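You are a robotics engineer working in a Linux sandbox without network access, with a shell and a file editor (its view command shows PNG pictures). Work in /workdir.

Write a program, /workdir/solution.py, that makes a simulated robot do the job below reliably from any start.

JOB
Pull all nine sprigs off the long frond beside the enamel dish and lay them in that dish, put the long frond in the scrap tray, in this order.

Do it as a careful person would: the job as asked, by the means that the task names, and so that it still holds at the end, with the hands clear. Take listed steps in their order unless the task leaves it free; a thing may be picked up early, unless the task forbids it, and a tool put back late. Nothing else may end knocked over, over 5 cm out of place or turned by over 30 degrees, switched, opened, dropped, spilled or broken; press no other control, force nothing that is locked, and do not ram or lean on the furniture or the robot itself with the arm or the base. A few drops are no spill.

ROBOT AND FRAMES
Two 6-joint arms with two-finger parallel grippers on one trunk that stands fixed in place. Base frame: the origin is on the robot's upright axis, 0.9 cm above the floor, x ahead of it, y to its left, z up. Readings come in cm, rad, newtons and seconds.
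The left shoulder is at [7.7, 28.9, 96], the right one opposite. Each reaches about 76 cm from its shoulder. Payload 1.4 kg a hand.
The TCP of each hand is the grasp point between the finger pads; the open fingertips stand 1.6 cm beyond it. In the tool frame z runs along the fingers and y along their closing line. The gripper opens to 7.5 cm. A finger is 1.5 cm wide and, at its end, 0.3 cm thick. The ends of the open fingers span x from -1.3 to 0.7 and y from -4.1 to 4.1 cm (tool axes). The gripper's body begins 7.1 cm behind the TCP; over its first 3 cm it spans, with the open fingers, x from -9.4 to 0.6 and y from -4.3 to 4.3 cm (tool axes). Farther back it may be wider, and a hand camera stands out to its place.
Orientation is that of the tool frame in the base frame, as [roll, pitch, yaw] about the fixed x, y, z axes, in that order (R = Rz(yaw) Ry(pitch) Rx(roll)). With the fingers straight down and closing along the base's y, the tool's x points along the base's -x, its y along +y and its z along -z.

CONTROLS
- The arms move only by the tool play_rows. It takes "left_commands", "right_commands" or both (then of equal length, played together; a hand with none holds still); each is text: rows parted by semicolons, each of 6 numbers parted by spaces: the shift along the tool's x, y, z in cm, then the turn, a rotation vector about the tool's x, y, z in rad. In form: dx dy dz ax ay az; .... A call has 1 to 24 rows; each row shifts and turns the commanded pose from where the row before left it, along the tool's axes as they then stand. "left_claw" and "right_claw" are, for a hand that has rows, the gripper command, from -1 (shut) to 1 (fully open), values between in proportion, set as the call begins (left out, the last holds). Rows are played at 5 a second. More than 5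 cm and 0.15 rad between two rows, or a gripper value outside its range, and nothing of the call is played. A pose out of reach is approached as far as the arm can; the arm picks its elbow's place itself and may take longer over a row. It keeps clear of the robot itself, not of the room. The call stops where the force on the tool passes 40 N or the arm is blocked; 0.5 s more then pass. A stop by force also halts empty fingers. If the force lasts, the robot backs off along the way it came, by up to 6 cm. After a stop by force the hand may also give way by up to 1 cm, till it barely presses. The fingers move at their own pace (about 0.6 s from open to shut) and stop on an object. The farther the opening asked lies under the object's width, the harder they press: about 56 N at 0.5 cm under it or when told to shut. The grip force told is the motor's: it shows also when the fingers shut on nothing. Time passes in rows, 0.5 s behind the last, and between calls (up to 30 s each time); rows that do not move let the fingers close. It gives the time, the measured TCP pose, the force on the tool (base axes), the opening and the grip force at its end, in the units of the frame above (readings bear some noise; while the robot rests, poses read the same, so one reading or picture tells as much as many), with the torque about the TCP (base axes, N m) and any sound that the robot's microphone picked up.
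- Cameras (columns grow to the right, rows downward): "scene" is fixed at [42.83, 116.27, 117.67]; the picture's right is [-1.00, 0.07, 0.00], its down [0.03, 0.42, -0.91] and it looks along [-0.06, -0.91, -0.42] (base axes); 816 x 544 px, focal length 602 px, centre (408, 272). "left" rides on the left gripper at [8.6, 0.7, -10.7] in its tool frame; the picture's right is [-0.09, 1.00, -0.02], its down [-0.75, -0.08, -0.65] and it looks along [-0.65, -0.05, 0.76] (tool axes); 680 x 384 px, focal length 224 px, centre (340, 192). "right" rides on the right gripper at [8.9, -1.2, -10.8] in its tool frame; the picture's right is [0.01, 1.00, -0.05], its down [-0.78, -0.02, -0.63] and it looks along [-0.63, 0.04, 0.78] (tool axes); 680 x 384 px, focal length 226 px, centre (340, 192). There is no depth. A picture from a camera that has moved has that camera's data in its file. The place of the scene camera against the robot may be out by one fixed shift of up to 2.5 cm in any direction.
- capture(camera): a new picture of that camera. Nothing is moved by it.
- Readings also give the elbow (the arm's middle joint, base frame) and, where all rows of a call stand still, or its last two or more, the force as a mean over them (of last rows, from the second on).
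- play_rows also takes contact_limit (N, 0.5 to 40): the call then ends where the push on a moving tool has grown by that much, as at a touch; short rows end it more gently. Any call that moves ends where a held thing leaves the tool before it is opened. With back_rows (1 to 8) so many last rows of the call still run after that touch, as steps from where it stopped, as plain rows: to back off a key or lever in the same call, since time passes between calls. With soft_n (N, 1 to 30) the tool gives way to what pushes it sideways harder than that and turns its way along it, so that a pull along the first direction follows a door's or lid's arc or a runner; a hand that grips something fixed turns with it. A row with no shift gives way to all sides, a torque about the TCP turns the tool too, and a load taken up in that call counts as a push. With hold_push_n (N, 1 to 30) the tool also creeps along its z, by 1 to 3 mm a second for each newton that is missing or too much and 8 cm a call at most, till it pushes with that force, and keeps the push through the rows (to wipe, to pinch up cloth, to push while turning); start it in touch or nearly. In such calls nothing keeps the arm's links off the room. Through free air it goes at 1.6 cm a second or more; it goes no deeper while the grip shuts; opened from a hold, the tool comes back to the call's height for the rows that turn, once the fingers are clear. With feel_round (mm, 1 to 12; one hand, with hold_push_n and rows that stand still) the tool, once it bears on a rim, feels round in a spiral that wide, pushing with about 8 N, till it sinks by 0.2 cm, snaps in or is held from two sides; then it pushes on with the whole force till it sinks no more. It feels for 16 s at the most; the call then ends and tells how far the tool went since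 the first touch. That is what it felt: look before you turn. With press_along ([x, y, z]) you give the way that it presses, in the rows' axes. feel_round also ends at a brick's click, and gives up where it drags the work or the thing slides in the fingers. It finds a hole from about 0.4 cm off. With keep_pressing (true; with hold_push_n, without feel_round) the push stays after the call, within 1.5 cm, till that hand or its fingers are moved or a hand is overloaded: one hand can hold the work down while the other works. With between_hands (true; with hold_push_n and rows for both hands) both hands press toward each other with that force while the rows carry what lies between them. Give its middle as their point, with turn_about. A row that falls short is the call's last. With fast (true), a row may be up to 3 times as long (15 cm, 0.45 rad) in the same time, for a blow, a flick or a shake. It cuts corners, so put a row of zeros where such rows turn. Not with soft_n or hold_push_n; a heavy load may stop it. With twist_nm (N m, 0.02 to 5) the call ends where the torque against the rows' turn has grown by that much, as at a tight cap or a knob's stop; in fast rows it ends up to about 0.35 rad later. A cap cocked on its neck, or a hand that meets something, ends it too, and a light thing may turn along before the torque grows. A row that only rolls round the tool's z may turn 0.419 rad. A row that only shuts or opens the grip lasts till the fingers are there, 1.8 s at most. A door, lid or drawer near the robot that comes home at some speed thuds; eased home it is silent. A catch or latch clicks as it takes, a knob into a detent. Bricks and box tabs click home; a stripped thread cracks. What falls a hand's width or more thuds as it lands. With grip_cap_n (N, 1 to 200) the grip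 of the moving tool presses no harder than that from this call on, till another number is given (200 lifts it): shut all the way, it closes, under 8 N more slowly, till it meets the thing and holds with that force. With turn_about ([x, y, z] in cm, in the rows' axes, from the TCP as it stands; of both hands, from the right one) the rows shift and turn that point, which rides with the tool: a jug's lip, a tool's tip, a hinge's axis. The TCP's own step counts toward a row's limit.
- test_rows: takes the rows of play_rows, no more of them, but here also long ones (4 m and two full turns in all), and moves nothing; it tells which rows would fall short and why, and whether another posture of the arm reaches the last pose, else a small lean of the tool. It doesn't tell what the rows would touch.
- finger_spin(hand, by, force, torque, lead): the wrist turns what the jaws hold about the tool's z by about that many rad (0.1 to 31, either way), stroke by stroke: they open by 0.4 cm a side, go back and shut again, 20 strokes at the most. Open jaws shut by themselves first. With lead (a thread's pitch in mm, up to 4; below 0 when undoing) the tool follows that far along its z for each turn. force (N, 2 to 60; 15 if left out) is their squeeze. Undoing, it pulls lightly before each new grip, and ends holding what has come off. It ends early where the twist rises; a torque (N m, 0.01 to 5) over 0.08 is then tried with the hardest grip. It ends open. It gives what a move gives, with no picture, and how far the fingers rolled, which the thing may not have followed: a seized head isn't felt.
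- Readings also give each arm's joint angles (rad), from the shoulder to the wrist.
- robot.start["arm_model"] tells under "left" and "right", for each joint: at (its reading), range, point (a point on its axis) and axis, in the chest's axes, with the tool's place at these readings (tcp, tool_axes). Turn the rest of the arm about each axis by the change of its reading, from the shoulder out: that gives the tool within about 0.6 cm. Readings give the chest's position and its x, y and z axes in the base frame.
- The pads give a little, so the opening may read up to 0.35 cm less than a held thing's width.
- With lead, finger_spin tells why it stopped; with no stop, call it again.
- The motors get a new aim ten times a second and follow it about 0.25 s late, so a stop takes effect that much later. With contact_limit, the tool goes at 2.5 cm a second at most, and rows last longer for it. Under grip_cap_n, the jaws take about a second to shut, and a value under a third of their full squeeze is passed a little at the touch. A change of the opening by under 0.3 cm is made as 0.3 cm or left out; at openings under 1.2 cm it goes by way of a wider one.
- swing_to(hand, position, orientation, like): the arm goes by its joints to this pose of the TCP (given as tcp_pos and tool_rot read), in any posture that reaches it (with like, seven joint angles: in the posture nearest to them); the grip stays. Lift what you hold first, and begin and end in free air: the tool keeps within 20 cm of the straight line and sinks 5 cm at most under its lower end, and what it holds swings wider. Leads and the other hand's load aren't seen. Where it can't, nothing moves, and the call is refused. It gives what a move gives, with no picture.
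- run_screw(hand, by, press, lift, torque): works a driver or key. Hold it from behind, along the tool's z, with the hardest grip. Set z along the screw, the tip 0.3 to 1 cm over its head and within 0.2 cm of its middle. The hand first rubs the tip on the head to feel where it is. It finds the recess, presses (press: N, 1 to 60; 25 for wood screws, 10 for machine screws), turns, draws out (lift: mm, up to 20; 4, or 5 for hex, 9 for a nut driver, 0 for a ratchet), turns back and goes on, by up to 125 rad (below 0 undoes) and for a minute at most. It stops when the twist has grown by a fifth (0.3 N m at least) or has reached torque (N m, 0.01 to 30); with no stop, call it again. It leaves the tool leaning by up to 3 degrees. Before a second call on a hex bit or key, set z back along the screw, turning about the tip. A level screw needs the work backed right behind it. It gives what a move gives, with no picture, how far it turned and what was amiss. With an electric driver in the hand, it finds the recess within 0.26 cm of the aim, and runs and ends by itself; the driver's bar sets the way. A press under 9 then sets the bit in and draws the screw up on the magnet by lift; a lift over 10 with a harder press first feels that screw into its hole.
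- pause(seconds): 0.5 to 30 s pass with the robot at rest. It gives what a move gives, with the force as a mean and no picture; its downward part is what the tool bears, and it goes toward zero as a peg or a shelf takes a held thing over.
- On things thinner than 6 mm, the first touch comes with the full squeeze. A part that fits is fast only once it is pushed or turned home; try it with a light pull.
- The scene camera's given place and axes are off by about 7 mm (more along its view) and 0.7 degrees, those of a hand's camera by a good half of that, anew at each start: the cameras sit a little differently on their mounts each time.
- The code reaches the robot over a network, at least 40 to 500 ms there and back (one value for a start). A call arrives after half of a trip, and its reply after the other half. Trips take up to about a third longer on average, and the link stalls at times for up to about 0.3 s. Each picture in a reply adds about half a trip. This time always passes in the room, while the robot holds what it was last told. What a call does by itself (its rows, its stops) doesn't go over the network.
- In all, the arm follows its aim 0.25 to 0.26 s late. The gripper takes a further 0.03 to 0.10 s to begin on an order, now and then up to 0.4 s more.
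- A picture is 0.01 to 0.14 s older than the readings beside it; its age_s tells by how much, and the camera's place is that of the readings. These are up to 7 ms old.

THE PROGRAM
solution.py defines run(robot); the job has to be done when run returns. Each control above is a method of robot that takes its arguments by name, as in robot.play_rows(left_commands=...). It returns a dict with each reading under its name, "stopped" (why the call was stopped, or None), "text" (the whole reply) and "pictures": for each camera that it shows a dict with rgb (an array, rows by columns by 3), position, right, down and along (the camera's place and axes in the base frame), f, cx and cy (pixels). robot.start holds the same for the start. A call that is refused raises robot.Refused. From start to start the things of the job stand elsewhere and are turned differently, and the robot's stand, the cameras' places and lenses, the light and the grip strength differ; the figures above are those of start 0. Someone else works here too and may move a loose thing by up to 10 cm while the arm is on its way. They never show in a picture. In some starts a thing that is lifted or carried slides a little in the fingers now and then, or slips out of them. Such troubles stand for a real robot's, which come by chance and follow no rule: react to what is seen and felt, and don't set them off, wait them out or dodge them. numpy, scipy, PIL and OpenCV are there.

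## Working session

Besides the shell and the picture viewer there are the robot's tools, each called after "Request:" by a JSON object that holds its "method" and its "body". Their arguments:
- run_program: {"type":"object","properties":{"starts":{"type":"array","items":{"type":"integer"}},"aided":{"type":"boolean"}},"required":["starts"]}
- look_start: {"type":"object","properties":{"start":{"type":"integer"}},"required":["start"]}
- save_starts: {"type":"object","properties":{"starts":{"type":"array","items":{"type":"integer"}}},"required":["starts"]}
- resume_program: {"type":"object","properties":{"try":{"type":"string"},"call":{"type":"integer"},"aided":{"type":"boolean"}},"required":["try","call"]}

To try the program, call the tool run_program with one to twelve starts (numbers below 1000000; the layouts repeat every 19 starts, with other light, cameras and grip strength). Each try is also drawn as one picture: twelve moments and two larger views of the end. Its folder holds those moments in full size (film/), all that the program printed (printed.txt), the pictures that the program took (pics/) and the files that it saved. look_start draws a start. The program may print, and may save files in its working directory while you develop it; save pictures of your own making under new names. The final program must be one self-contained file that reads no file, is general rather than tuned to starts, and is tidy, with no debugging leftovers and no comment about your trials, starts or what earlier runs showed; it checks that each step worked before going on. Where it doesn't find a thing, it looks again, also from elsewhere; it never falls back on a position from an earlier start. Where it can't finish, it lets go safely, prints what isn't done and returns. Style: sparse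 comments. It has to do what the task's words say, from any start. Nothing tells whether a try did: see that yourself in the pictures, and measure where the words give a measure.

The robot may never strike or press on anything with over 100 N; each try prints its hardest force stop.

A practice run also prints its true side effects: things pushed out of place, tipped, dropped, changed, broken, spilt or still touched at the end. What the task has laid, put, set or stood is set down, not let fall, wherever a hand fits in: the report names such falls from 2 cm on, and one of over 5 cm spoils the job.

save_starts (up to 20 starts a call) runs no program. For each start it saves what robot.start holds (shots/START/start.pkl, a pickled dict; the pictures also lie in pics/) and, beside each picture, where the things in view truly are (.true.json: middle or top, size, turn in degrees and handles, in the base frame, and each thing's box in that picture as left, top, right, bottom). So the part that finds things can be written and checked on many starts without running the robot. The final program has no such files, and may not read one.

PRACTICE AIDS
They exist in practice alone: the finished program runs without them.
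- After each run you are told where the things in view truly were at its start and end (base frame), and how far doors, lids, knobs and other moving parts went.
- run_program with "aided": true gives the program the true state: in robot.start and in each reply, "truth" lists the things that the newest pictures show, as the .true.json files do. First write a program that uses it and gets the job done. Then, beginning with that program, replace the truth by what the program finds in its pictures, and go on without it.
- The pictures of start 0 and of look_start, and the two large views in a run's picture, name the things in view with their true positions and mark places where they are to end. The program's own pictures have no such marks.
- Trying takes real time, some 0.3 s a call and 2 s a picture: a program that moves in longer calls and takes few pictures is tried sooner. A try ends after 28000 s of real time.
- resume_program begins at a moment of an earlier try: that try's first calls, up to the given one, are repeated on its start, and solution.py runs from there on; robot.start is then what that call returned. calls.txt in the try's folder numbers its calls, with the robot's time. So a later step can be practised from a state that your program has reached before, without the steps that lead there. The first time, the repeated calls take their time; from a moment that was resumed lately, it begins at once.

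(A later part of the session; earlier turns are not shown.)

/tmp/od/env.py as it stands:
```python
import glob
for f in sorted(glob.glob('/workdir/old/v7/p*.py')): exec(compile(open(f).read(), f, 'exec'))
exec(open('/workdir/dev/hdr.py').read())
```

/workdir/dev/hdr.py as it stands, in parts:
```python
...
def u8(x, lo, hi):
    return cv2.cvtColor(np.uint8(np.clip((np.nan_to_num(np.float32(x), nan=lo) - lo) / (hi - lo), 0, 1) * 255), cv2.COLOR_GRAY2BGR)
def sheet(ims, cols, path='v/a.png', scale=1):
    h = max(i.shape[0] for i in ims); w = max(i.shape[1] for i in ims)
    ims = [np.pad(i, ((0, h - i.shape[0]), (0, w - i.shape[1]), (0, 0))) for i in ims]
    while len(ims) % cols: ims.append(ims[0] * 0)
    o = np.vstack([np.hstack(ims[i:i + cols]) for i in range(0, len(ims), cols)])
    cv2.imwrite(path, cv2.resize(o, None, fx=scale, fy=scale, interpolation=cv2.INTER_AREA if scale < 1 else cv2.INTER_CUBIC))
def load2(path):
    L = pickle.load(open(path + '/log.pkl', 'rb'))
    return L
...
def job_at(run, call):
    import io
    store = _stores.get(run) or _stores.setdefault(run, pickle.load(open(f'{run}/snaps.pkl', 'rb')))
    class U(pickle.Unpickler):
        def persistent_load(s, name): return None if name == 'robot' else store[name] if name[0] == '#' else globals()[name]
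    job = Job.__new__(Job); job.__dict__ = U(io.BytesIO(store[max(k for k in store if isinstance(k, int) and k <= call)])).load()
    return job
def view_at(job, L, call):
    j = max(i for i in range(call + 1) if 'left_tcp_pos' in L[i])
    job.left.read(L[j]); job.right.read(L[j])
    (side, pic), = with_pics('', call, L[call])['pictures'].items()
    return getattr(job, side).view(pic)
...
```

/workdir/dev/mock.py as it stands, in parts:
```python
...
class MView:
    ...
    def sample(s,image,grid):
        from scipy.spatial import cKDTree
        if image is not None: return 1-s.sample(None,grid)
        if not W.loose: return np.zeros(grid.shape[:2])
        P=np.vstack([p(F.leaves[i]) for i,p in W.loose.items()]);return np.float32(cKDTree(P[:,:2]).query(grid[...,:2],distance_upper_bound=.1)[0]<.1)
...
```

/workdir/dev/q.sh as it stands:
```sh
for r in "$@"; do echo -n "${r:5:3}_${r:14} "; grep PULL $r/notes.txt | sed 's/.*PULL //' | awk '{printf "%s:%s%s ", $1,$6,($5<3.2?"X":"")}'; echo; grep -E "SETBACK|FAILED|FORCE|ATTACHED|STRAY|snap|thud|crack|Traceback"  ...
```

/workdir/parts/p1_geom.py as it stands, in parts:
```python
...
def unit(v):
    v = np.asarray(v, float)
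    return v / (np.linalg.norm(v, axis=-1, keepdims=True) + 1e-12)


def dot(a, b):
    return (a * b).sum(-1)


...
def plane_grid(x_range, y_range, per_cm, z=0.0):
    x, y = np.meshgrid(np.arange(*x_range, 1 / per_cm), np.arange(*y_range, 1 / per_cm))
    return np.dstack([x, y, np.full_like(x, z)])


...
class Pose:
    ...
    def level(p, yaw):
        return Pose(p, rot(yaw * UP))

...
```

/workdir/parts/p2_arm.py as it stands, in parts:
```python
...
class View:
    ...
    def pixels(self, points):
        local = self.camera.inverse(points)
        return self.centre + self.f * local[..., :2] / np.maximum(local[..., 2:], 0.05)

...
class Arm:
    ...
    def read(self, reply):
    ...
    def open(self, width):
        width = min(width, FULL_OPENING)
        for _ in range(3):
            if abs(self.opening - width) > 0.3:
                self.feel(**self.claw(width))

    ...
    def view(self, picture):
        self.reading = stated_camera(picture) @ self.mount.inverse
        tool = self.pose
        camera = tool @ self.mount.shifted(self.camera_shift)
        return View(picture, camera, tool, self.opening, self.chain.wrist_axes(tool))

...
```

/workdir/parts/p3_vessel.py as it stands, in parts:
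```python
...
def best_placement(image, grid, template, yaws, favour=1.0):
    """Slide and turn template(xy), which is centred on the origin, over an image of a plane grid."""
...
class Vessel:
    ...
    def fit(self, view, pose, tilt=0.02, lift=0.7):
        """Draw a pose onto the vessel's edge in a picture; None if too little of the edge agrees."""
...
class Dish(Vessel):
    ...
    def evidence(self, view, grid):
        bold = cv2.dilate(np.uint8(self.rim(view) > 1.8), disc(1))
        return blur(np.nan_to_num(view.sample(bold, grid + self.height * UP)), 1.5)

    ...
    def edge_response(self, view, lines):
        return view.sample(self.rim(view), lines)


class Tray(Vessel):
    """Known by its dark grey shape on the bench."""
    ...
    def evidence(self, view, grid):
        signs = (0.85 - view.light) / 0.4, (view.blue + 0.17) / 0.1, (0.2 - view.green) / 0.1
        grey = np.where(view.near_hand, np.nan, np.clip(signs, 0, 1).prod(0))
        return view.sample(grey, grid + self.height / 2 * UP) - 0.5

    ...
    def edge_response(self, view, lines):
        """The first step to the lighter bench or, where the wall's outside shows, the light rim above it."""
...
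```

Request:
{"method": "run_program", "body": {"starts": [156,157,158,159,160,161,162,163,164,165,166,167], "aided": false}}

```text
start 156: the program ran to its end; ended at 1076 s after 794 calls; force stops 0; side effects: none; picture: runs/072_start156/film.png
truly, at the start (base frame, cm): enamel dish middle [53.0, 3.0, 76.0], turned 82.0 degrees; leafy sprig middle [62.0, -44.7, 75.4], turned 97.0 degrees; leafy sprig middle [53.2, -46.1, 75.4], turned 97.0 degrees; leafy sprig middle [60.7, -37.2, 75.4], turned 97.0 degrees; leafy sprig middle [52.5, -38.4, 75.4], turned 97.0 degrees; leafy sprig middle [59.5, -29.5, 75.4], turned 97.0 degrees; leafy sprig middle [52.4, -30.1, 75.4], turned 97.0 degrees; leafy sprig middle [58.6, -23.0, 75.4], turned 97.0 degrees; leafy sprig middle [52.2, -23.1, 75.4], turned 97.0 degrees; leafy sprig middle [54.4, -17.8, 75.4], turned 97.0 degrees; long frond middle [56.8, -37.8, 74.8], turned 97.0 degrees; scrap tray top [55.5, 42.4, 74.9], turned 92.0 degrees
truly, at the end (base frame, cm): enamel dish middle [53.0, 3.0, 76.0], turned 82.0 degrees; leafy sprig middle [45.7, 3.8, 77.2], turned -165.0 degrees; leafy sprig middle [49.7, -4.4, 75.8], turned 103.0 degrees; leafy sprig middle [54.8, 0.6, 75.8], turned 173.0 degrees; leafy sprig middle [48.3, 0.9, 75.8], turned 100.0 degrees; leafy sprig middle [55.4, 5.8, 76.0], turned -141.0 degrees; leafy sprig middle [49.3, 8.4, 75.8], turned 69.0 degrees; leafy sprig middle [54.1, 10.4, 76.0], turned 162.0 degrees; leafy sprig middle [58.1, 13.7, 75.8], turned 136.0 degrees; leafy sprig middle [50.1, 13.7, 75.8], turned 144.0 degrees; long frond middle [55.9, 42.0, 75.2], turned -88.0 degrees; scrap tray top [55.4, 42.4, 74.9], turned 92.0 degrees; scrap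 tray middle [55.4, 42.4, 76.3], turned 92.0 degrees; moringa sprig middle [73.2, 51.6, 75.8], turned 88.0 degrees; moringa sprig middle [74.2, 53.7, 76.9], turned 88.0 degrees; moringa sprig middle [77.9, 49.0, 77.3], turned 88.0 degrees

start 157: the program ran to its end; ended at 918 s after 766 calls; force stops 0; side effects: none; picture: runs/072_start157/film.png
truly, at the start (base frame, cm): enamel dish middle [49.0, 16.5, 77.3], turned 101.0 degrees; leafy sprig middle [47.9, -35.5, 76.7], turned 69.0 degrees; leafy sprig middle [39.4, -32.7, 76.7], turned 69.0 degrees; leafy sprig middle [50.1, -28.2, 76.7], turned 69.0 degrees; leafy sprig middle [42.3, -25.6, 76.7], turned 69.0 degrees; leafy sprig middle [52.5, -20.9, 76.7], turned 69.0 degrees; leafy sprig middle [46.0, -18.1, 76.7], turned 69.0 degrees; leafy sprig middle [54.8, -14.6, 76.7], turned 69.0 degrees; leafy sprig middle [49.0, -11.8, 76.7], turned 69.0 degrees; leafy sprig middle [53.4, -8.0, 76.7], turned 69.0 degrees; long frond middle [46.4, -27.0, 76.1], turned 69.0 degrees; scrap tray top [51.0, 59.1, 76.2], turned 87.0 degrees
truly, at the end (base frame, cm): enamel dish middle [48.9, 16.4, 77.3], turned 101.0 degrees; leafy sprig middle [45.7, 13.7, 77.4], turned 96.0 degrees; leafy sprig middle [55.2, 11.0, 77.1], turned 11.0 degrees; leafy sprig middle [51.2, 13.4, 77.3], turned 77.0 degrees; leafy sprig middle [52.3, 19.8, 77.1], turned 26.0 degrees; leafy sprig middle [44.2, 18.3, 77.1], turned 148.0 degrees; leafy sprig middle [47.6, 23.2, 77.4], turned 42.0 degrees; leafy sprig middle [51.6, 26.8, 77.1], turned 92.0 degrees; leafy sprig middle [47.6, 7.4, 77.1], turned 77.0 degrees; leafy sprig middle [42.9, 25.3, 77.1], turned 152.0 degrees; long frond middle [51.5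, 58.9, 76.5], turned -93.0 degrees; scrap tray top [50.7, 59.2, 76.2], turned 87.0 degrees; scrap tray middle [50.7, 59.2, 77.5], turned 87.0 degrees; moringa sprig middle [67.6, 62.5, 77.1], turned 89.0 degrees; moringa sprig middle [68.6, 64.5, 78.2], turned 89.0 degrees; moringa sprig middle [71.0, 67.1, 78.9], turned 89.0 degrees

start 158: the program ran to its end; ended at 951 s after 687 calls; force stops 0; side effects: long frond was let fall 2 cm into its place; picture: runs/072_start158/film.png
truly, at the start (base frame, cm): enamel dish middle [35.3, 18.7, 75.6], turned 100.0 degrees; leafy sprig middle [52.3, -27.5, 75.0], turned 111.0 degrees; leafy sprig middle [44.1, -31.1, 75.0], turned 111.0 degrees; leafy sprig middle [49.1, -20.6, 75.0], turned 111.0 degrees; leafy sprig middle [41.5, -23.9, 75.0], turned 111.0 degrees; leafy sprig middle [45.9, -13.5, 75.0], turned 111.0 degrees; leafy sprig middle [39.3, -15.8, 75.0], turned 111.0 degrees; leafy sprig middle [43.4, -7.3, 75.0], turned 111.0 degrees; leafy sprig middle [37.2, -9.2, 75.0], turned 111.0 degrees; leafy sprig middle [38.0, -3.4, 75.0], turned 111.0 degrees; long frond middle [45.5, -22.2, 74.4], turned 111.0 degrees; scrap tray top [35.4, 56.9, 74.5], turned 112.0 degrees; steel bowl middle [66.0, 30.5, 80.7], turned 97.0 degrees
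truly, at the end (base frame, cm): enamel dish middle [35.3, 18.7, 75.6], turned 100.0 degrees; leafy sprig middle [38.3, 28.0, 77.3], turned -69.0 degrees; leafy sprig middle [41.5, 12.4, 75.4], turned 10.0 degrees; leafy sprig middle [31.5, 12.6, 75.4], turned -172.0 degrees; leafy sprig middle [37.7, 17.1, 75.4], turned 54.0 degrees; leafy sprig middle [31.8, 18.3, 75.4], turned -151.0 degrees; leafy sprig middle [39.6, 23.6, 75.4], turned 9.0 degrees; leafy sprig middle [32.1, 23.9, 75.4], turned -99.0 degrees; leafy sprig middle [36.3, 28.8, 75.4], turned -3.0 degrees; leafy sprig middle [29.2, 28.3, 75.4], turned 163.0 degrees; long frond middle [36.3, 56.9, 74.8], turned -67.0 degrees; scrap tray top [35.0, 56.8, 74.5], turned 112.0 degrees; scrap tray middle [35.0, 56.8, 75.9], turned 112.0 degrees; moringa sprig middle [50.3, 66.6, 75.5], turned 97.0 degrees; moringa sprig middle [51.0, 68.8, 76.6], turned 97.0 degrees; moringa sprig middle [55.4, 64.8, 76.9], turned 97.0 degrees

start 159: the program ran to its end; ended at 1011 s after 757 calls; force stops 0; side effects: long frond was let fall 2 cm into its place; picture: runs/072_start159/film.png
truly, at the start (base frame, cm): enamel dish middle [45.2, 17.3, 77.1], turned 102.0 degrees; leafy sprig middle [51.1, -30.1, 76.5], turned 99.0 degrees; leafy sprig middle [42.4, -32.0, 76.5], turned 99.0 degrees; leafy sprig middle [49.4, -22.8, 76.5], turned 99.0 degrees; leafy sprig middle [41.3, -24.4, 76.5], turned 99.0 degrees; leafy sprig middle [47.9, -15.2, 76.5], turned 99.0 degrees; leafy sprig middle [40.8, -16.1, 76.5], turned 99.0 degrees; leafy sprig middle [46.7, -8.6, 76.5], turned 99.0 degrees; leafy sprig middle [40.2, -9.1, 76.5], turned 99.0 degrees; leafy sprig middle [42.2, -3.7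, 76.5], turned 99.0 degrees; long frond middle [45.6, -23.6, 75.9], turned 99.0 degrees; scrap tray top [40.7, 60.4, 76.0], turned 90.0 degrees
truly, at the end (base frame, cm): enamel dish middle [45.2, 17.3, 77.1], turned 102.0 degrees; leafy sprig middle [50.0, 9.7, 77.1], turned -167.0 degrees; leafy sprig middle [42.3, 8.8, 76.9], turned 73.0 degrees; leafy sprig middle [50.3, 15.9, 76.9], turned 122.0 degrees; leafy sprig middle [43.4, 15.5, 77.1], turned 7.0 degrees; leafy sprig middle [47.7, 21.5, 76.9], turned 112.0 degrees; leafy sprig middle [40.0, 20.2, 76.9], turned 96.0 degrees; leafy sprig middle [43.5, 25.5, 77.2], turned 165.0 degrees; leafy sprig middle [47.3, 27.9, 76.9], turned 1.0 degrees; leafy sprig middle [38.7, 26.2, 76.9], turned 151.0 degrees; long frond middle [42.1, 60.7, 76.3], turned -89.0 degrees; scrap tray top [40.6, 60.5, 76.0], turned 90.0 degrees; scrap tray middle [40.6, 60.5, 77.4], turned 90.0 degrees; moringa sprig middle [63.7, 66.5, 76.9], turned 90.0 degrees; moringa sprig middle [64.7, 68.6, 78.0], turned 90.0 degrees; moringa sprig middle [67.0, 71.2, 78.7], turned 90.0 degrees

start 160: the program ran to its end; ended at 968 s after 703 calls; force stops 0; side effects: none; picture: runs/072_start160/film.png
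truly, at the start (base frame, cm): enamel dish middle [45.7, 20.7, 76.4], turned 96.0 degrees; leafy sprig middle [57.8, -27.8, 75.8], turned 103.0 degrees; leafy sprig middle [49.2, -30.3, 75.8], turned 103.0 degrees; leafy sprig middle [55.6, -20.6, 75.8], turned 103.0 degrees; leafy sprig middle [47.6, -22.8, 75.8], turned 103.0 degrees; leafy sprig middle [53.5, -13.1, 75.8], turned 103.0 degrees; leafy sprig middle [46.6, -14.5, 75.8], turned 103.0 degrees; leafy sprig middle [51.9, -6.7, 75.8], turned 103.0 degrees; leafy sprig middle [45.5, -7.6, 75.8], turned 103.0 degrees; leafy sprig middle [47.1, -2.0, 75.8], turned 103.0 degrees; long frond middle [51.8, -21.7, 75.2], turned 103.0 degrees; scrap tray top [41.8, 57.6, 75.3], turned 81.0 degrees
truly, at the end (base frame, cm): enamel dish middle [45.7, 20.7, 76.4], turned 96.0 degrees; leafy sprig middle [50.4, 12.2, 76.2], turned -145.0 degrees; leafy sprig middle [41.8, 12.2, 76.4], turned 68.0 degrees; leafy sprig middle [49.6, 17.5, 76.2], turned 94.0 degrees; leafy sprig middle [42.7, 18.1, 76.2], turned -17.0 degrees; leafy sprig middle [49.2, 23.1, 76.5], turned 77.0 degrees; leafy sprig middle [40.8, 23.9, 76.2], turned 75.0 degrees; leafy sprig middle [46.5, 28.0, 76.2], turned 168.0 degrees; leafy sprig middle [50.6, 31.1, 76.2], turned 19.0 degrees; leafy sprig middle [40.9, 29.4, 76.2], turned 151.0 degrees; long frond middle [43.1, 57.3, 75.6], turned -99.0 degrees; scrap tray top [41.6, 57.9, 75.3], turned 80.0 degrees; scrap tray middle [41.6, 57.9, 76.7], turned 80.0 degrees; moringa sprig middle [61.4, 66.8, 76.3], turned 94.0 degrees; moringa sprig middle [62.3, 68.9, 77.4], turned 94.0 degrees; moringa sprig middle [66.4, 64.7, 77.7], turned 94.0 degrees

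start 161: the program ran to its end; ended at 869 s after 689 calls; force stops 0; side effects: none; picture: runs/072_start161/film.png
truly, at the start (base frame, cm): enamel dish middle [41.5, 17.0, 75.7], turned 85.0 degrees; leafy sprig middle [52.2, -29.8, 75.1], turned 96.0 degrees; leafy sprig middle [43.4, -31.1, 75.1], turned 96.0 degrees; leafy sprig middle [51.0, -22.3, 75.1], turned 96.0 degrees; leafy sprig middle [42.8, -23.4, 75.1], turned 96.0 degrees; leafy sprig middle [49.9, -14.6, 75.1], turned 96.0 degrees; leafy sprig middle [42.8, -15.1, 75.1], turned 96.0 degrees; leafy sprig middle [49.1, -8.0, 75.1], turned 96.0 degrees; leafy sprig middle [42.6, -8.1, 75.1], turned 96.0 degrees; leafy sprig middle [44.9, -2.8, 75.1], turned 96.0 degrees; long frond middle [47.1, -22.9, 74.5], turned 96.0 degrees; scrap tray top [42.2, 53.1, 74.6], turned 108.0 degrees; steel bowl middle [71.9, 27.6, 80.8], turned 97.0 degrees; scrap tray middle [42.2, 53.1, 76.0], turned 108.0 degrees
truly, at the end (base frame, cm): enamel dish middle [41.5, 17.0, 75.7], turned 85.0 degrees; leafy sprig middle [40.2, 9.1, 75.7], turned -116.0 degrees; leafy sprig middle [35.9, 14.1, 75.5], turned 44.0 degrees; leafy sprig middle [46.3, 14.4, 75.8], turned 143.0 degrees; leafy sprig middle [41.0, 16.7, 75.5], turned 99.0 degrees; leafy sprig middle [44.9, 21.5, 75.7], turned 75.0 degrees; leafy sprig middle [37.6, 22.3, 75.5], turned 78.0 degrees; leafy sprig middle [43.9, 27.4, 75.5], turned 103.0 degrees; leafy sprig middle [49.6, 26.5, 75.5], turned 26.0 degrees; leafy sprig middle [37.7, 27.4, 75.5], turned 136.0 degrees; long frond middle [43.2, 53.7, 74.9], turned -72.0 degrees; scrap tray top [41.8, 53.1, 74.6], turned 107.0 degrees; scrap tray middle [41.8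, 53.1, 76.0], turned 107.0 degrees; moringa sprig middle [62.3, 63.0, 75.5], turned 88.0 degrees; moringa sprig middle [63.3, 65.0, 76.6], turned 88.0 degrees; moringa sprig middle [67.1, 60.4, 77.0], turned 88.0 degrees

start 162: the program ran to its end; ended at 838 s after 735 calls; force stops 0; side effects: none; picture: runs/072_start162/film.png
truly, at the start (base frame, cm): enamel dish middle [41.2, 12.8, 77.0], turned 95.0 degrees; leafy sprig middle [42.0, -35.4, 76.4], turned 86.0 degrees; leafy sprig middle [33.0, -35.2, 76.4], turned 86.0 degrees; leafy sprig middle [42.0, -27.8, 76.4], turned 86.0 degrees; leafy sprig middle [33.7, -27.5, 76.4], turned 86.0 degrees; leafy sprig middle [42.2, -20.0, 76.4], turned 86.0 degrees; leafy sprig middle [35.1, -19.3, 76.4], turned 86.0 degrees; leafy sprig middle [42.5, -13.4, 76.4], turned 86.0 degrees; leafy sprig middle [36.1, -12.4, 76.4], turned 86.0 degrees; leafy sprig middle [39.2, -7.5, 76.4], turned 86.0 degrees; long frond middle [38.1, -27.7, 75.8], turned 86.0 degrees; scrap tray top [36.0, 49.0, 75.9], turned 95.0 degrees; steel bowl middle [68.7, 22.3, 82.0], turned 92.0 degrees; scrap tray middle [36.0, 49.0, 77.2], turned 95.0 degrees
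truly, at the end (base frame, cm): enamel dish middle [41.2, 12.8, 77.0], turned 95.0 degrees; leafy sprig middle [43.4, 22.6, 78.6], turned -135.0 degrees; leafy sprig middle [46.5, 8.7, 76.8], turned 25.0 degrees; leafy sprig middle [35.8, 1.9, 76.8], turned 115.0 degrees; leafy sprig middle [36.6, 12.9, 76.8], turned 80.0 degrees; leafy sprig middle [45.2, 15.5, 76.8], turned 74.0 degrees; leafy sprig middle [38.4, 18.9, 77.0], turned 134.0 degrees; leafy sprig middle [43.9, 21.8, 76.8], turned 81.0 degrees; leafy sprig middle [40.5, 5.2, 76.8], turned 55.0 degrees; leafy sprig middle [34.9, 23.1, 76.8], turned 156.0 degrees; long frond middle [36.9, 49.4, 76.2], turned -84.0 degrees; scrap tray top [35.8, 49.1, 75.9], turned 95.0 degrees; scrap tray middle [35.8, 49.1, 77.2], turned 95.0 degrees; moringa sprig middle [61.0, 57.4, 78.3], turned 92.0 degrees; moringa sprig middle [59.3, 64.5, 78.6], turned 92.0 degrees; moringa sprig middle [60.6, 65.4, 80.2], turned 92.0 degrees

start 163: the program ran to its end; ended at 1073 s after 780 calls; force stops 0; side effects: long sprig broken; picture: runs/072_start163/film.png
truly, at the start (base frame, cm): enamel dish middle [51.4, 29.6, 76.5], turned 93.0 degrees; leafy sprig middle [61.7, -18.7, 75.9], turned 110.0 degrees; leafy sprig middle [53.4, -22.2, 75.9], turned 110.0 degrees; leafy sprig middle [58.6, -11.8, 75.9], turned 110.0 degrees; leafy sprig middle [51.0, -14.9, 75.9], turned 110.0 degrees; leafy sprig middle [55.6, -4.7, 75.9], turned 110.0 degrees; leafy sprig middle [48.9, -6.9, 75.9], turned 110.0 degrees; leafy sprig middle [53.3, 1.5, 75.9], turned 110.0 degrees; leafy sprig middle [47.0, -0.1, 75.9], turned 110.0 degrees; leafy sprig middle [47.9, 5.6, 75.9], turned 110.0 degrees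; long frond middle [55.0, -13.4, 75.3], turned 110.0 degrees; scrap tray top [53.1, 65.9, 75.4], turned 92.0 degrees
truly, at the end (base frame, cm): enamel dish middle [51.4, 30.0, 76.5], turned 92.0 degrees; leafy sprig middle [49.5, 19.7, 77.1], turned -147.0 degrees; leafy sprig middle [53.0, 23.7, 76.3], turned 43.0 degrees; leafy sprig middle [46.5, 26.6, 76.3], turned 173.0 degrees; leafy sprig middle [56.7, 28.7, 76.3], turned 7.0 degrees; leafy sprig middle [54.2, 33.1, 76.3], turned 92.0 degrees; leafy sprig middle [46.9, 32.9, 76.3], turned 98.0 degrees; leafy sprig middle [51.2, 38.2, 76.3], turned 149.0 degrees; leafy sprig middle [55.2, 40.1, 76.3], turned 110.0 degrees; leafy sprig middle [46.4, 40.0, 76.3], turned 144.0 degrees; long frond middle [53.2, 66.2, 75.7], turned -87.0 degrees; scrap tray top [52.8, 66.0, 75.4], turned 92.0 degrees; scrap tray middle [52.8, 66.0, 76.8], turned 92.0 degrees; moringa sprig middle [66.7, 75.6, 76.3], turned 96.0 degrees; moringa sprig middle [67.5, 77.8, 77.4], turned 96.0 degrees; moringa sprig middle [71.8, 73.8, 77.8], turned 96.0 degrees

start 164: the program ran to its end; ended at 43 s after 49 calls; force stops 0; side effects: none; picture: runs/072_start164/film.png
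truly, at the start (base frame, cm): enamel dish middle [50.2, 8.8, 76.6], turned 90.0 degrees; leafy sprig middle [59.7, -36.3, 76.1], turned 109.0 degrees; leafy sprig middle [51.4, -39.6, 76.1], turned 109.0 degrees; leafy sprig middle [56.8, -29.3, 76.1], turned 109.0 degrees; leafy sprig middle [49.1, -32.3, 76.1], turned 109.0 degrees; leafy sprig middle [54.0, -22.1, 76.1], turned 109.0 degrees; leafy sprig middle [47.2, -24.2, 76.1], turned 109.0 degrees; leafy sprig middle [51.7, -15.9, 76.1], turned 109.0 degrees; leafy sprig middle [45.4, -17.4, 76.1], turned 109.0 degrees; leafy sprig middle [46.4, -11.7, 76.1], turned 109.0 degrees; long frond middle [53.2, -30.8, 75.4], turned 109.0 degrees; scrap tray top [54.3, 44.5, 75.5], turned 98.0 degrees
truly, at the end (base frame, cm): enamel dish middle [50.2, 8.8, 76.6], turned 90.0 degrees; leafy sprig middle [59.7, -36.3, 76.1], turned 109.0 degrees; leafy sprig middle [51.4, -39.6, 76.1], turned 109.0 degrees; leafy sprig middle [56.8, -29.3, 76.1], turned 109.0 degrees; leafy sprig middle [49.1, -32.3, 76.1], turned 109.0 degrees; leafy sprig middle [54.0, -22.1, 76.1], turned 109.0 degrees; leafy sprig middle [47.2, -24.2, 76.1], turned 109.0 degrees; leafy sprig middle [51.7, -15.9, 76.1], turned 109.0 degrees; leafy sprig middle [45.4, -17.4, 76.1], turned 109.0 degrees; leafy sprig middle [46.4, -11.7, 76.1], turned 109.0 degrees; long frond middle [53.2, -30.8, 75.4], turned 109.0 degrees; scrap tray top [54.3, 44.5, 75.5], turned 98.0 degrees; scrap tray middle [54.3, 44.5, 76.9], turned 98.0 degrees; moringa sprig middle [65.7, 58.7, 76.5], turned 95.0 degrees; moringa sprig middle [66.5, 60.9, 77.6], turned 95.0 degrees
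Not done: not all sprigs are in the dish, and the frond isn't in the scrap tray (the scrap tray wasn't found).

start 165: the program ran to its end; ended at 991 s after 671 calls; force stops 0; side effects: none; picture: runs/072_start165/film.png
truly, at the start (base frame, cm): enamel dish middle [41.7, 14.6, 76.4], turned 98.0 degrees; leafy sprig middle [43.4, -33.2, 75.8], turned 62.0 degrees; leafy sprig middle [35.3, -29.3, 75.8], turned 62.0 degrees; leafy sprig middle [46.6, -26.3, 75.8], turned 62.0 degrees; leafy sprig middle [39.1, -22.7, 75.8], turned 62.0 degrees; leafy sprig middle [49.9, -19.3, 75.8], turned 62.0 degrees; leafy sprig middle [43.8, -15.8, 75.8], turned 62.0 degrees; leafy sprig middle [53.0, -13.4, 75.8], turned 62.0 degrees; leafy sprig middle [47.6, -9.9, 75.8], turned 62.0 degrees; leafy sprig middle [52.4, -6.7, 75.8], turned 62.0 degrees; long frond middle [43.0, -24.6, 75.2], turned 62.0 degrees; scrap tray top [40.2, 57.1, 75.3], turned 82.0 degrees; steel bowl middle [69.6, 28.5, 81.4], turned 81.0 degrees
truly, at the end (base frame, cm): enamel dish middle [41.7, 14.6, 76.4], turned 98.0 degrees; leafy sprig middle [46.2, 5.8, 76.2], turned 67.0 degrees; leafy sprig middle [37.7, 6.8, 76.3], turned 70.0 degrees; leafy sprig middle [46.7, 12.7, 76.2], turned 71.0 degrees; leafy sprig middle [38.4, 12.8, 76.4], turned -13.0 degrees; leafy sprig middle [44.9, 17.5, 76.2], turned 88.0 degrees; leafy sprig middle [36.1, 18.0, 76.2], turned 78.0 degrees; leafy sprig middle [41.1, 22.1, 76.2], turned 159.0 degrees; leafy sprig middle [45.3, 24.3, 76.2], turned 15.0 degrees; leafy sprig middle [36.1, 24.0, 76.2], turned 148.0 degrees; long frond middle [41.8, 57.2, 75.6], turned -96.0 degrees; scrap tray top [39.8, 57.4, 75.3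], turned 82.0 degrees; scrap tray middle [39.8, 57.4, 76.6], turned 82.0 degrees; moringa sprig middle [57.2, 65.4, 76.2], turned 94.0 degrees; moringa sprig middle [58.0, 67.6, 77.3], turned 94.0 degrees; moringa sprig middle [62.2, 63.4, 77.7], turned 94.0 degrees

start 166: the program ran to its end; ended at 855 s after 701 calls; force stops 0; side effects: none; picture: runs/072_start166/film.png
truly, at the start (base frame, cm): enamel dish middle [46.1, 15.4, 76.3], turned 100.0 degrees; leafy sprig middle [50.5, -31.0, 75.7], turned 75.0 degrees; leafy sprig middle [41.8, -29.2, 75.7], turned 75.0 degrees; leafy sprig middle [52.0, -23.6, 75.7], turned 75.0 degrees; leafy sprig middle [43.9, -21.8, 75.7], turned 75.0 degrees; leafy sprig middle [53.6, -16.0, 75.7], turned 75.0 degrees; leafy sprig middle [46.8, -14.0, 75.7], turned 75.0 degrees; leafy sprig middle [55.2, -9.6, 75.7], turned 75.0 degrees; leafy sprig middle [49.1, -7.4, 75.7], turned 75.0 degrees; leafy sprig middle [53.0, -3.2, 75.7], turned 75.0 degrees; long frond middle [48.1, -22.8, 75.1], turned 75.0 degrees; scrap tray top [46.2, 57.0, 75.2], turned 81.0 degrees
truly, at the end (base frame, cm): enamel dish middle [46.1, 15.4, 76.3], turned 100.0 degrees; leafy sprig middle [47.5, 6.0, 76.1], turned -111.0 degrees; leafy sprig middle [51.4, 11.9, 76.1], turned 30.0 degrees; leafy sprig middle [43.6, 10.3, 76.1], turned 80.0 degrees; leafy sprig middle [46.5, 15.6, 76.1], turned 129.0 degrees; leafy sprig middle [48.0, 21.9, 76.4], turned 37.0 degrees; leafy sprig middle [40.6, 19.0, 76.1], turned 91.0 degrees; leafy sprig middle [44.5, 25.1, 76.1], turned 158.0 degrees; leafy sprig middle [49.7, 26.0, 76.1], turned 6.0 degrees; leafy sprig middle [39.7, 24.5, 76.1], turned 151.0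 degrees; long frond middle [47.3, 57.4, 75.5], turned -97.0 degrees; scrap tray top [45.8, 57.3, 75.2], turned 81.0 degrees; scrap tray middle [45.8, 57.3, 76.6], turned 81.0 degrees; moringa sprig middle [66.1, 62.0, 76.2], turned 89.0 degrees; moringa sprig middle [67.1, 64.1, 77.3], turned 89.0 degrees; moringa sprig middle [70.9, 59.5, 77.6], turned 89.0 degrees

start 167: the program ran to its end; ended at 627 s after 425 calls; force stops 0; side effects: long frond is still touched; picture: runs/072_start167/film.png
truly, at the start (base frame, cm): enamel dish middle [39.5, 14.2, 77.0], turned 100.0 degrees; leafy sprig middle [52.4, -32.7, 76.4], turned 115.0 degrees; leafy sprig middle [44.5, -36.9, 76.4], turned 115.0 degrees; leafy sprig middle [48.7, -26.0, 76.4], turned 115.0 degrees; leafy sprig middle [41.4, -29.8, 76.4], turned 115.0 degrees; leafy sprig middle [45.1, -19.2, 76.4], turned 115.0 degrees; leafy sprig middle [38.6, -22.0, 76.4], turned 115.0 degrees; leafy sprig middle [42.2, -13.2, 76.4], turned 115.0 degrees; leafy sprig middle [36.1, -15.4, 76.4], turned 115.0 degrees; leafy sprig middle [36.5, -9.7, 76.4], turned 115.0 degrees; long frond middle [45.3, -27.9, 75.8], turned 115.0 degrees; scrap tray top [31.0, 50.4, 75.9], turned 94.0 degrees
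truly, at the end (base frame, cm): enamel dish middle [39.5, 14.2, 77.0], turned 100.0 degrees; leafy sprig middle [43.5, 2.1, 82.3], turned 119.0 degrees; leafy sprig middle [35.9, -2.6, 82.2], turned 119.0 degrees; leafy sprig middle [39.5, 8.4, 82.2], turned 119.0 degrees; leafy sprig middle [32.4, 4.2, 82.1], turned 119.0 degrees; leafy sprig middle [35.8, 14.9, 76.8], turned -151.0 degrees; leafy sprig middle [44.3, 19.4, 76.8], turned 44.0 degrees; leafy sprig middle [37.5, 21.0, 76.8], turned -97.0 degrees; leafy sprig middle [41.1, 24.7, 76.8], turned 15.0 degrees; leafy sprig middle [32.9, 23.3, 76.8], turned 155.0 degrees; long frond middle [36.1, 6.4, 81.5], turned 119.0 degrees; scrap tray top [31.0, 50.4, 75.9], turned 94.0 degrees; large steel basin middle [75.2, -9.9, 82.9], turned 132.0 degrees; steel bowl middle [66.2, 23.0, 82.0], turned 96.0 degrees; scrap tray middle [31.0, 50.4, 77.2], turned 94.0 degrees
Not done: not all sprigs are in the dish, and the frond isn't in the scrap tray (the right arm brushed against something).
```

```bash
cd /workdir; bash dev/q.sh runs/072_*; cut -c1-200 runs/072_start164/notes.txt | head -60
```

```text
072_156 8:6 7:5 6:2 5:1 4:3 3:3 2:1 1:2 0:2X 
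[429] SETBACK the frond isn't where it was expected
[431] SETBACK the frond isn't where it was expected
[433] SETBACK the frond isn't where it was expected
[748] SETBACK no sprig came away in the fingers
072_157 8:6 7:0X 6:2 5:2 4:2 3:3 2:3 1:2 0:2 
[162] HEARD play_rows heard: pop, thud
[217] SETBACK no sprig came away in the fingers
072_158 8:3 7:2 6:1 5:2 4:2 3:2 2:1 1:2 0:2 
072_159 8:6 7:2 6:3 5:4 4:2 3:4 2:2 1:1 0:2 
[713] SETBACK the left hand met something
072_160 8:3 7:2 6:3 5:2 4:2 3:2 2:1 1:2 0:1 
[230] SETBACK the dish was moved
072_161 8:3 7:2 6:2 5:2 4:2 3:2 2:2 1:2 0:2 
072_162 8:3 7:0X 6:4 5:2 4:2 3:5 2:0X 1:2 0:1 
[182] SETBACK no sprig came away in the fingers
[577] SETBACK no sprig came away in the fingers
072_163 8:6 7:2 6:5 5:4 4:3 3:4 2:1 1:3 0:2 
[571] HEARD play_rows heard: snap
072_164 
[15] SETBACK the scrap tray wasn't found
[21] SETBACK the scrap tray wasn't found
[27] SETBACK the scrap tray wasn't found
[33] SETBACK the scrap tray wasn't found
[43] SETBACK the scrap tray wasn't found
[49] SETBACK the scrap tray wasn't found
[49] FAILED the scrap tray wasn't found
072_165 8:6 7:2 6:1 5:2 4:2 3:2 2:2 1:2 0:1 
072_166 8:2 7:2 6:2 5:2 4:2 3:2 2:1 1:2 0:2 
[500] SETBACK the frond isn't where it was expected
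[505] SETBACK the frond isn't where it was expected
072_167 8:6 7:1 6:2 5:4 4:1 
[403] SETBACK the right arm brushed against something
[405] SETBACK the right arm brushed against something
[411] SETBACK the right arm brushed against something
[413] SETBACK the right arm brushed against something
[419] SETBACK the right arm brushed against something
[423] SETBACK the right arm brushed against something
[423] FAILED the right arm brushed against something
[0 0s] == find_dish
[9 8s]    camera shift left [ 0.09  0.05 -0.14]
[9 8s]    skew [1.07 0.78 0.77] misses 0.5
[9 8s] dish 
[9 8s] == find_tray
[15 16s] SETBACK the scrap tray wasn't found
[15 16s] == find_tray
[21 21s] SETBACK the scrap tray wasn't found
[21 21s] == find_tray
[27 26s] SETBACK the scrap tray wasn't found
[27 26s] == find_tray
[33 31s] SETBACK the scrap tray wasn't found
[33 31s] == find_tray
[37 34s]    vessel not seen Tray (np.int64(84), np.int64(153), np.float64(0.21))
[43 39s]    vessel not seen Tray (np.int64(83), np.int64(146), np.float64(0.21))
[43 39s] SETBACK the scrap tray wasn't found
[43 39s] == find_tray
[48 43s]    vessel not seen Tray (np.int64(84), np.int64(154), np.float64(0.2))
[49 43s] SETBACK the scrap tray wasn't found
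[49 43s] FAILED the scrap tray wasn't found
[49 43s] cpu 5.71
```

```bash
cd /workdir; cat dev/env.py; cat dev/see.py; ls runs/072_start164/pics | head -40
```

```text
import glob
for f in sorted(glob.glob('/workdir/parts/p*.py')): exec(compile(open(f).read(), f, 'exec'))
exec(open('/workdir/dev/hdr.py').read())
exec(open('/workdir/dev/env.py').read())
L,F,S,views=load_sights(sys.argv[1]);ims=[]
for c in sys.argv[2:]:
    if c=='m':
        grid,green,leafy=F.debug
        im=np.where(leafy[...,None],cv2.applyColorMap(np.uint8(grid[...,2]/2.4*255),cv2.COLORMAP_JET),u8(green,-.1,.6))
        for h in F.hulls: cv2.polylines(im,[np.int32((h-grid[0,0,:2])*14)],True,(255,255,255))
        ims.append(cv2.resize(im[::-1],(1360,748)));continue
    c=int(c)
    if c in S:
        for v in views(S[c]): ims.append(overlay(v,F,Pose(*S[c]['out']),S[c]['sprigs']))
    else: ims.append(cv2.resize(list(with_pics('',c,L[c])['pictures'].values())[0]['rgb'][...,::-1],(1360,768)))
    cv2.putText(ims[-1],str(c),(10,40),0,1.2,(255,0,255),2)
sheet([i if c=='m' or 'm' in sys.argv else i[:600] for i in ims],min(2,len(ims)),scale=.58 if len(ims)>1 else .9)
000_left.json
000_left.png
000_right.json
000_right.png
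000_scene.json
000_scene.png
001_left.json
001_left.png
003_left.json
003_left.png
005_left.json
005_left.png
008_left.json
008_left.png
010_left.json
010_left.png
013_left.json
013_left.png
015_left.json
015_left.png
017_left.json
017_left.png
020_left.json
020_left.png
022_left.json
022_left.png
024_left.json
024_left.png
026_left.json
026_left.png
029_left.json
029_left.png
031_left.json
031_left.png
033_left.json
033_left.png
035_left.json
035_left.png
038_left.json
038_left.png
```

```bash
cd /workdir; cat dev/hdr.py; python3 - <<'EOF'
import cv2,numpy as np
ims=[cv2.imread(f'/workdir/runs/072_start164/pics/{n:03d}_left.png') for n in (10,13,15,35)]
cv2.imwrite('/workdir/v/a.png',np.vstack([np.hstack(ims[:2]),np.hstack(ims[2:])]))
EOF
```

```text
import pickle, time, warnings, glob, json, sys
np.set_printoptions(linewidth=200, suppress=True, precision=2)
def note(*a): print(*[np.round(x, 2) if isinstance(x, (float, np.floating)) else x for x in a])
def load(path):
    L = pickle.load(open(path + '/log.pkl', 'rb')); cur = {}; out = []
    for r in L:
        cur = {**cur, **r}; out.append(cur)
    return out
def things(r, name): return [x for x in r['truth'] if x['name'] == name]
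def true_frond(r):
    f = things(r, 'long frond')[0]; a = np.radians(f['yaw'])
    return Pose.level(np.array(f['centre']) - 16.5*heading(a) - .3*UP, a)
class Fake:
    def __init__(s, start): s.start = start
def view_of(arm, r):
    arm.read({**r, 'text': ''}); return arm.view(r['pictures'][arm.side])
def u8(x, lo, hi):
    return cv2.cvtColor(np.uint8(np.clip((np.nan_to_num(np.float32(x), nan=lo) - lo) / (hi - lo), 0, 1) * 255), cv2.COLOR_GRAY2BGR)
def sheet(ims, cols, path='v/a.png', scale=1):
    h = max(i.shape[0] for i in ims); w = max(i.shape[1] for i in ims)
    ims = [np.pad(i, ((0, h - i.shape[0]), (0, w - i.shape[1]), (0, 0))) for i in ims]
    while len(ims) % cols: ims.append(ims[0] * 0)
    o = np.vstack([np.hstack(ims[i:i + cols]) for i in range(0, len(ims), cols)])
    cv2.imwrite(path, cv2.resize(o, None, fx=scale, fy=scale, interpolation=cv2.INTER_AREA if scale < 1 else cv2.INTER_CUBIC))
def load2(path):
    L = pickle.load(open(path + '/log.pkl', 'rb'))
    return L
def with_pics(path, i, r):
    r = dict(r); r['pictures'] = {c: {**p, 'rgb': cv2.imdecode(p['rgb'], 1)} for c, p in (r.get('pictures') or {}).items()}
    return r
class Done(BaseException): pass
class Replay:
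    class Refused(Exception): pass
    def __init__(s, path, upto=10**9):
        s.path = path; s.L = load2(path); s.i = 0; s.start = with_pics(path, 0, s.L[0]); s.upto = min(upto, len(s.L) - 1)
    def __getattr__(s, name):
        def call(**kw):
            if s.i >= s.upto: raise Done()
            s.i += 1
            assert s.L[s.i]['call'][0] == name, ('replay diverged', s.i)
            return with_pics(s.path, s.i, s.L[s.i])
        return call
def load_sights(path):
    L = load2(path); model, S = pickle.load(open(path + '/sights.pkl', 'rb'))
    F = Frond.__new__(Frond); F.leaves, F.hulls, F.debug = model
    def views(s):
        out = []
        for i, cam, tool, opening, clutter in s['views']:
            pic = list(with_pics(path, i, L[i])['pictures'].values())[0]
            v = View(pic, Pose(*cam), Pose(*tool), opening, np.eye(3)); v.clutter = np.unpackbits(clutter).reshape(v.leaf.shape) > 0; out.append(v)
        return out
    return L, F, {s['call']: s for s in S}, views
def overlay(v, F, pose, sprigs, color=(0, 0, 255), k=2):
    im = cv2.resize(v.rgb[..., ::-1], None, fx=k, fy=k, interpolation=cv2.INTER_CUBIC)
    m = np.zeros(im.shape[:2], np.uint8); P = pose(F.cloud(sprigs)[0]); px = np.round((v.pixels(P) + .5) * k - .5).astype(int)
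    ok = (px >= 0).all(1) & (px < m.shape[::-1]).all(1); m[px[ok, 1], px[ok, 0]] = 1
    m = cv2.morphologyEx(m, cv2.MORPH_CLOSE, np.ones((2 * k + 1,) * 2))
    im[cv2.dilate(m, disc(1)) > m] = color
    return im
_stores = {}
def job_at(run, call):
    import io
    store = _stores.get(run) or _stores.setdefault(run, pickle.load(open(f'{run}/snaps.pkl', 'rb')))
    class U(pickle.Unpickler):
        def persistent_load(s, name): return None if name == 'robot' else store[name] if name[0] == '#' else globals()[name]
    job = Job.__new__(Job); job.__dict__ = U(io.BytesIO(store[max(k for k in store if isinstance(k, int) and k <= call)])).load()
    return job
def view_at(job, L, call):
    j = max(i for i in range(call + 1) if 'left_tcp_pos' in L[i])
    job.left.read(L[j]); job.right.read(L[j])
    (side, pic), = with_pics('', call, L[call])['pictures'].items()
    return getattr(job, side).view(pic)
def truth_at(L, call, name):
    for r in L[call::-1]:
        for t in r.get('truth') or []:
            if t['name'] == name: return t
```

View /workdir/v/a.png

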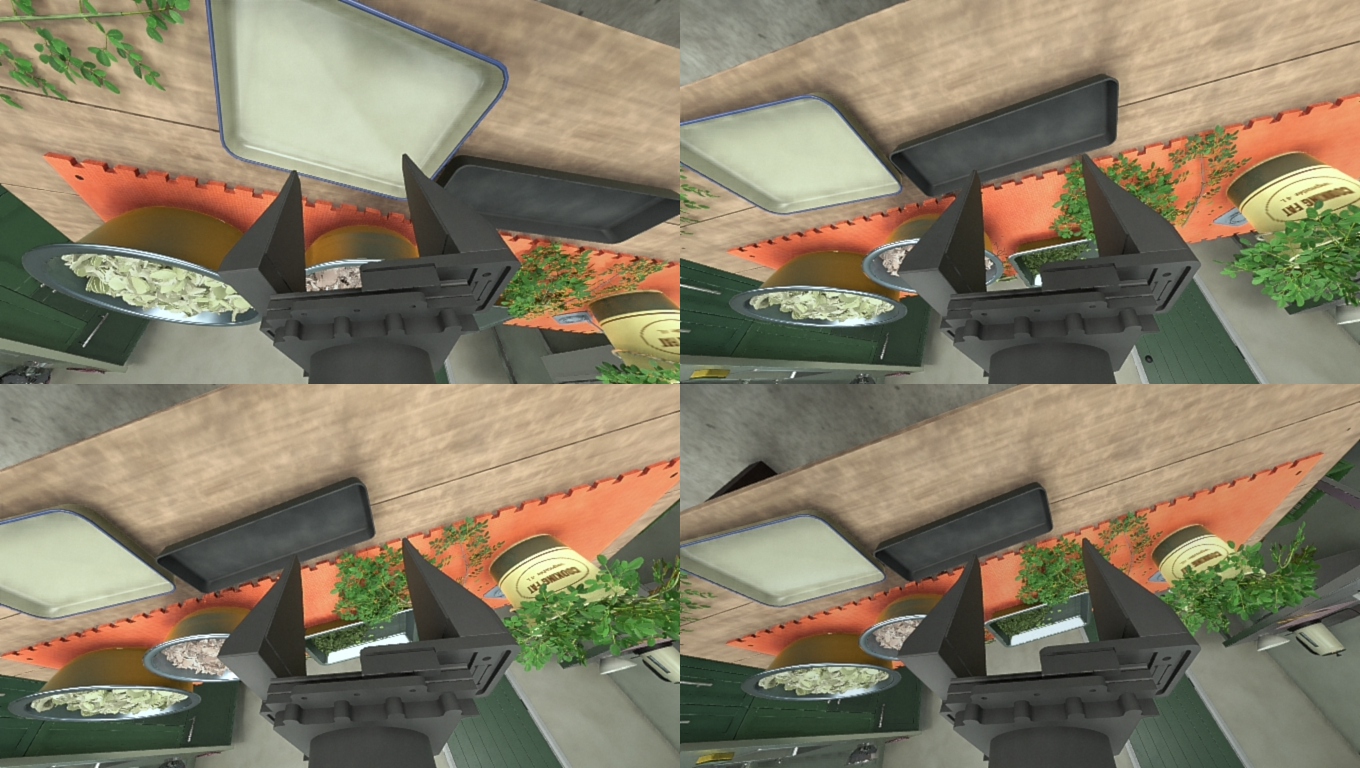

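```bash
cd /workdir; cat > dev/t90.py <<'EOF'
exec(open('/workdir/dev/env.py').read())
run='runs/072_start164'; L=load2(run); job=job_at(run,10); ims=[]
true=Pose.level([54.3,44.5,job.bench],np.radians(98))
for c in (11,13,35,37):
    if 'pictures' not in L[c] or not L[c]['pictures']: print('no',c); continue
    v=view_at(job,L,c); T=job.tray
    grid=plane_grid((15,80),(-35,100),2,job.bench)
    s,p=best_placement(T.evidence(v,grid),grid,T.template,np.radians(np.arange(10,171,4)))
    r=T.fit(v,p,0.025,1.0); print(c,s,p.p,np.degrees(p.yaw),r and r.p,T.last[:3])
    im=cv2.resize(v.rgb[...,::-1],None,fx=3,fy=3,interpolation=cv2.INTER_CUBIC)
    for q in T.last[3]: cv2.circle(im,tuple(np.int32(q*3+1)),2,(0,0,255),-1)
    px=np.int32(v.pixels(true(T.edge))*3); a=np.maximum(px.min(0)-40,0); b=px.max(0)+40
    ims.append(im[a[1]:b[1],a[0]:b[0]][:520,:950])
    print(np.nanpercentile(v.sample(v.light,true(plane_grid((-15,15),(-3,3),2,.4))),[10,50,90]), np.nanpercentile(v.sample(v.light,true(plane_grid((-15,15),(10,15),2,.4))),[10,50,90]))
sheet(ims,2,scale=.8)
EOF
python3 dev/t90.py
```

```text
11 1385.1741943359375 [54.5  45.   75.28] 98.0 None (np.int64(69), np.int64(122), np.float64(0.54))
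[0.07 0.19 0.27] [0.87 0.92 0.97]
13 1455.829345703125 [55.   44.5  75.28] 98.0 None (np.int64(66), np.int64(132), np.float64(0.18))
[0.02 0.14 0.22] [0.83 0.88 0.94]
35 1461.845703125 [54.5  45.   75.28] 98.0 [51.99 43.53 77.45] (np.int64(111), np.int64(129), np.float64(0.35))
[0.05 0.17 0.26] [0.89 0.94 1.  ]
37 1593.47705078125 [54.5  45.   75.28] 98.0 None (np.int64(84), np.int64(153), np.float64(0.21))
[0.12 0.24 0.33] [0.94 0.99 1.05]
```

View /workdir/v/a.png

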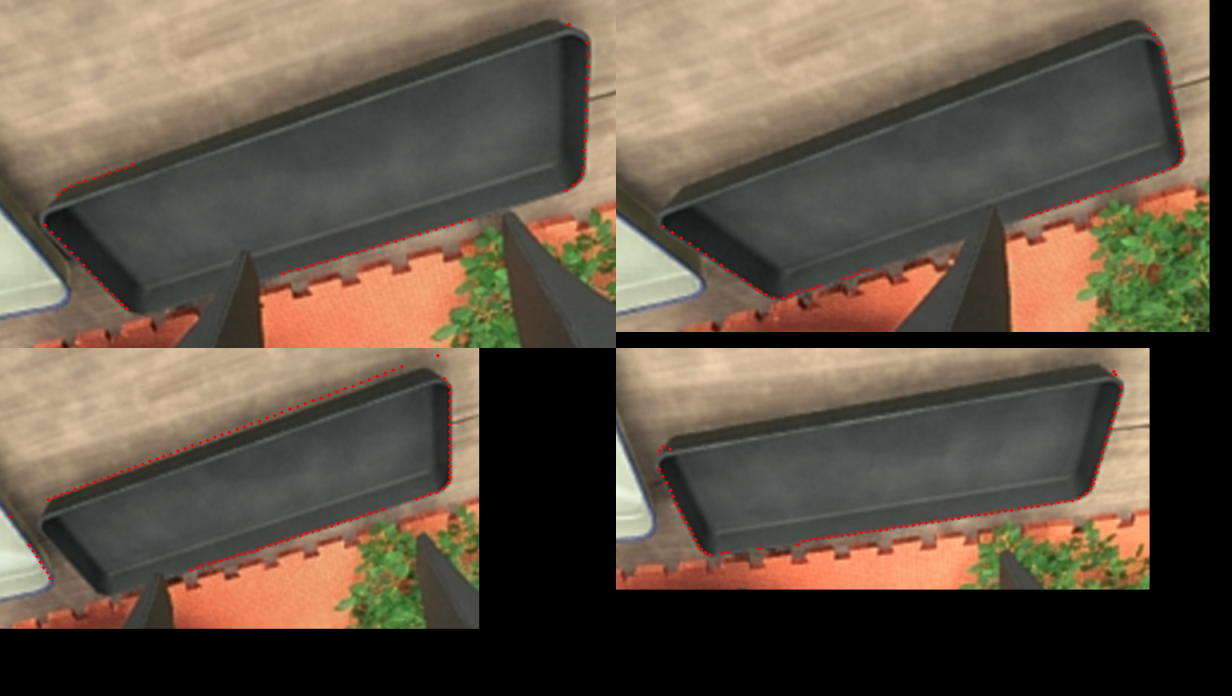

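```bash
cd /workdir; cat > dev/t91.py <<'EOF'
exec(open('/workdir/dev/env.py').read())
run='runs/072_start164'; L=load2(run); job=job_at(run,10); ims=[]
true=Pose.level([54.3,44.5,job.bench],np.radians(98))
for c in (13,37):
    v=view_at(job,L,c); T=job.tray
    off=np.arange(-2.6,2.6,.04); lines=true(T.edge[:,None]+off[:,None]*T.normals[:,None])
    l=v.sample(v.light,lines); r=T.edge_response(v,lines)
    facing=dot(unit(v.camera.p - lines.mean(1)), unit(lines[:, -1] - lines[:, 0]))
    print(facing[::8])
    for i in np.argsort(-facing)[[10,30]]: print(l[i,40:120:3]); print(r[i,40:120:3])
    ims+=[u8(l,-.5,1.2),u8(r,0,4)]
sheet(ims,4,scale=2.4)
EOF
python3 dev/t91.py
```

```text
[-0.09 -0.1   0.42  0.49  0.48  0.46  0.44  0.41  0.39  0.36 -0.69 -0.65 -0.55 -0.58 -0.61 -0.64 -0.67 -0.68 -0.69 -0.54]
[-0.07 -0.07 -0.07 -0.07 -0.03  0.04  0.11  0.1  -0.06 -0.19 -0.27 -0.29 -0.3  -0.29 -0.28 -0.25 -0.14  0.04  0.19  0.22  0.23  0.25  0.31  0.35  0.38  0.41  0.44]
[0.   0.   0.   0.09 0.47 1.31 2.24 2.03 0.19 0.   0.   0.   0.   0.   0.   0.   0.   0.   0.   0.   0.   0.   0.   0.   0.   0.   0.  ]
[ 0.03  0.02  0.01  0.01  0.01  0.04  0.1   0.16  0.11 -0.04 -0.17 -0.24 -0.24 -0.23 -0.23 -0.23 -0.22 -0.09  0.08  0.22  0.29  0.33  0.35  0.37  0.4   0.42  0.44]
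[0.   0.   0.   0.   0.05 0.45 1.13 1.86 1.24 0.   0.   0.   0.   0.   0.02 0.   0.   0.   0.   0.   0.   0.   0.   0.   0.   0.   0.  ]
[-0.38 -0.41  0.28  0.49  0.51  0.52  0.52  0.52  0.51  0.49 -0.36 -0.34 -0.65 -0.67 -0.68 -0.68 -0.68 -0.67 -0.65 -0.71]
[ 0.11  0.1   0.11  0.11  0.12  0.11  0.12  0.15  0.19  0.26  0.2   0.09 -0.04 -0.15 -0.18 -0.18 -0.18 -0.18 -0.15 -0.07  0.07  0.27  0.39  0.47  0.49  0.5   0.51]
[0.   0.   0.   0.   0.04 0.02 0.06 0.4  0.93 1.71 1.08 0.   0.   0.   0.   0.   0.   0.   0.   0.   0.   0.   0.   0.   0.   0.   0.  ]
[ 0.09  0.09  0.08  0.07  0.06  0.06  0.06  0.11  0.18  0.21  0.21  0.05 -0.09 -0.18 -0.22 -0.21 -0.21 -0.2  -0.19 -0.14 -0.01  0.15  0.31  0.37  0.4   0.4   0.42]
[0.   0.   0.   0.   0.   0.02 0.12 0.66 1.51 1.85 1.91 0.   0.   0.   0.   0.   0.   0.   0.   0.   0.   0.   0.   0.   0.   0.   0.  ]
```

```bash
cd /workdir; cat > dev/t92.py <<'EOF'
exec(open('/workdir/dev/env.py').read())
run='runs/072_start164'; L=load2(run); job=job_at(run,10); ims=[]
true=Pose.level([54.3,44.5,job.bench],np.radians(98))
T=job.tray; er=Tray.edge_response
def spy(self,view,lines):
    r=er(self,view,lines); ims.append(u8(r,0,4)); ims.append(u8(view.sample(view.light,lines),-.4,1.2)); return r
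Tray.edge_response=spy
for c in (13,37):
    v=view_at(job,L,c)
    r=T.fit(v,Pose.level([54.5,45,job.bench],np.radians(98)),0.025,1.0); print(T.last[:3])
sheet(ims,6,scale=1.7)
EOF
python3 dev/t92.py
```

```text
(np.int64(66), np.int64(132), np.float64(0.19))
(np.int64(84), np.int64(153), np.float64(0.21))
```

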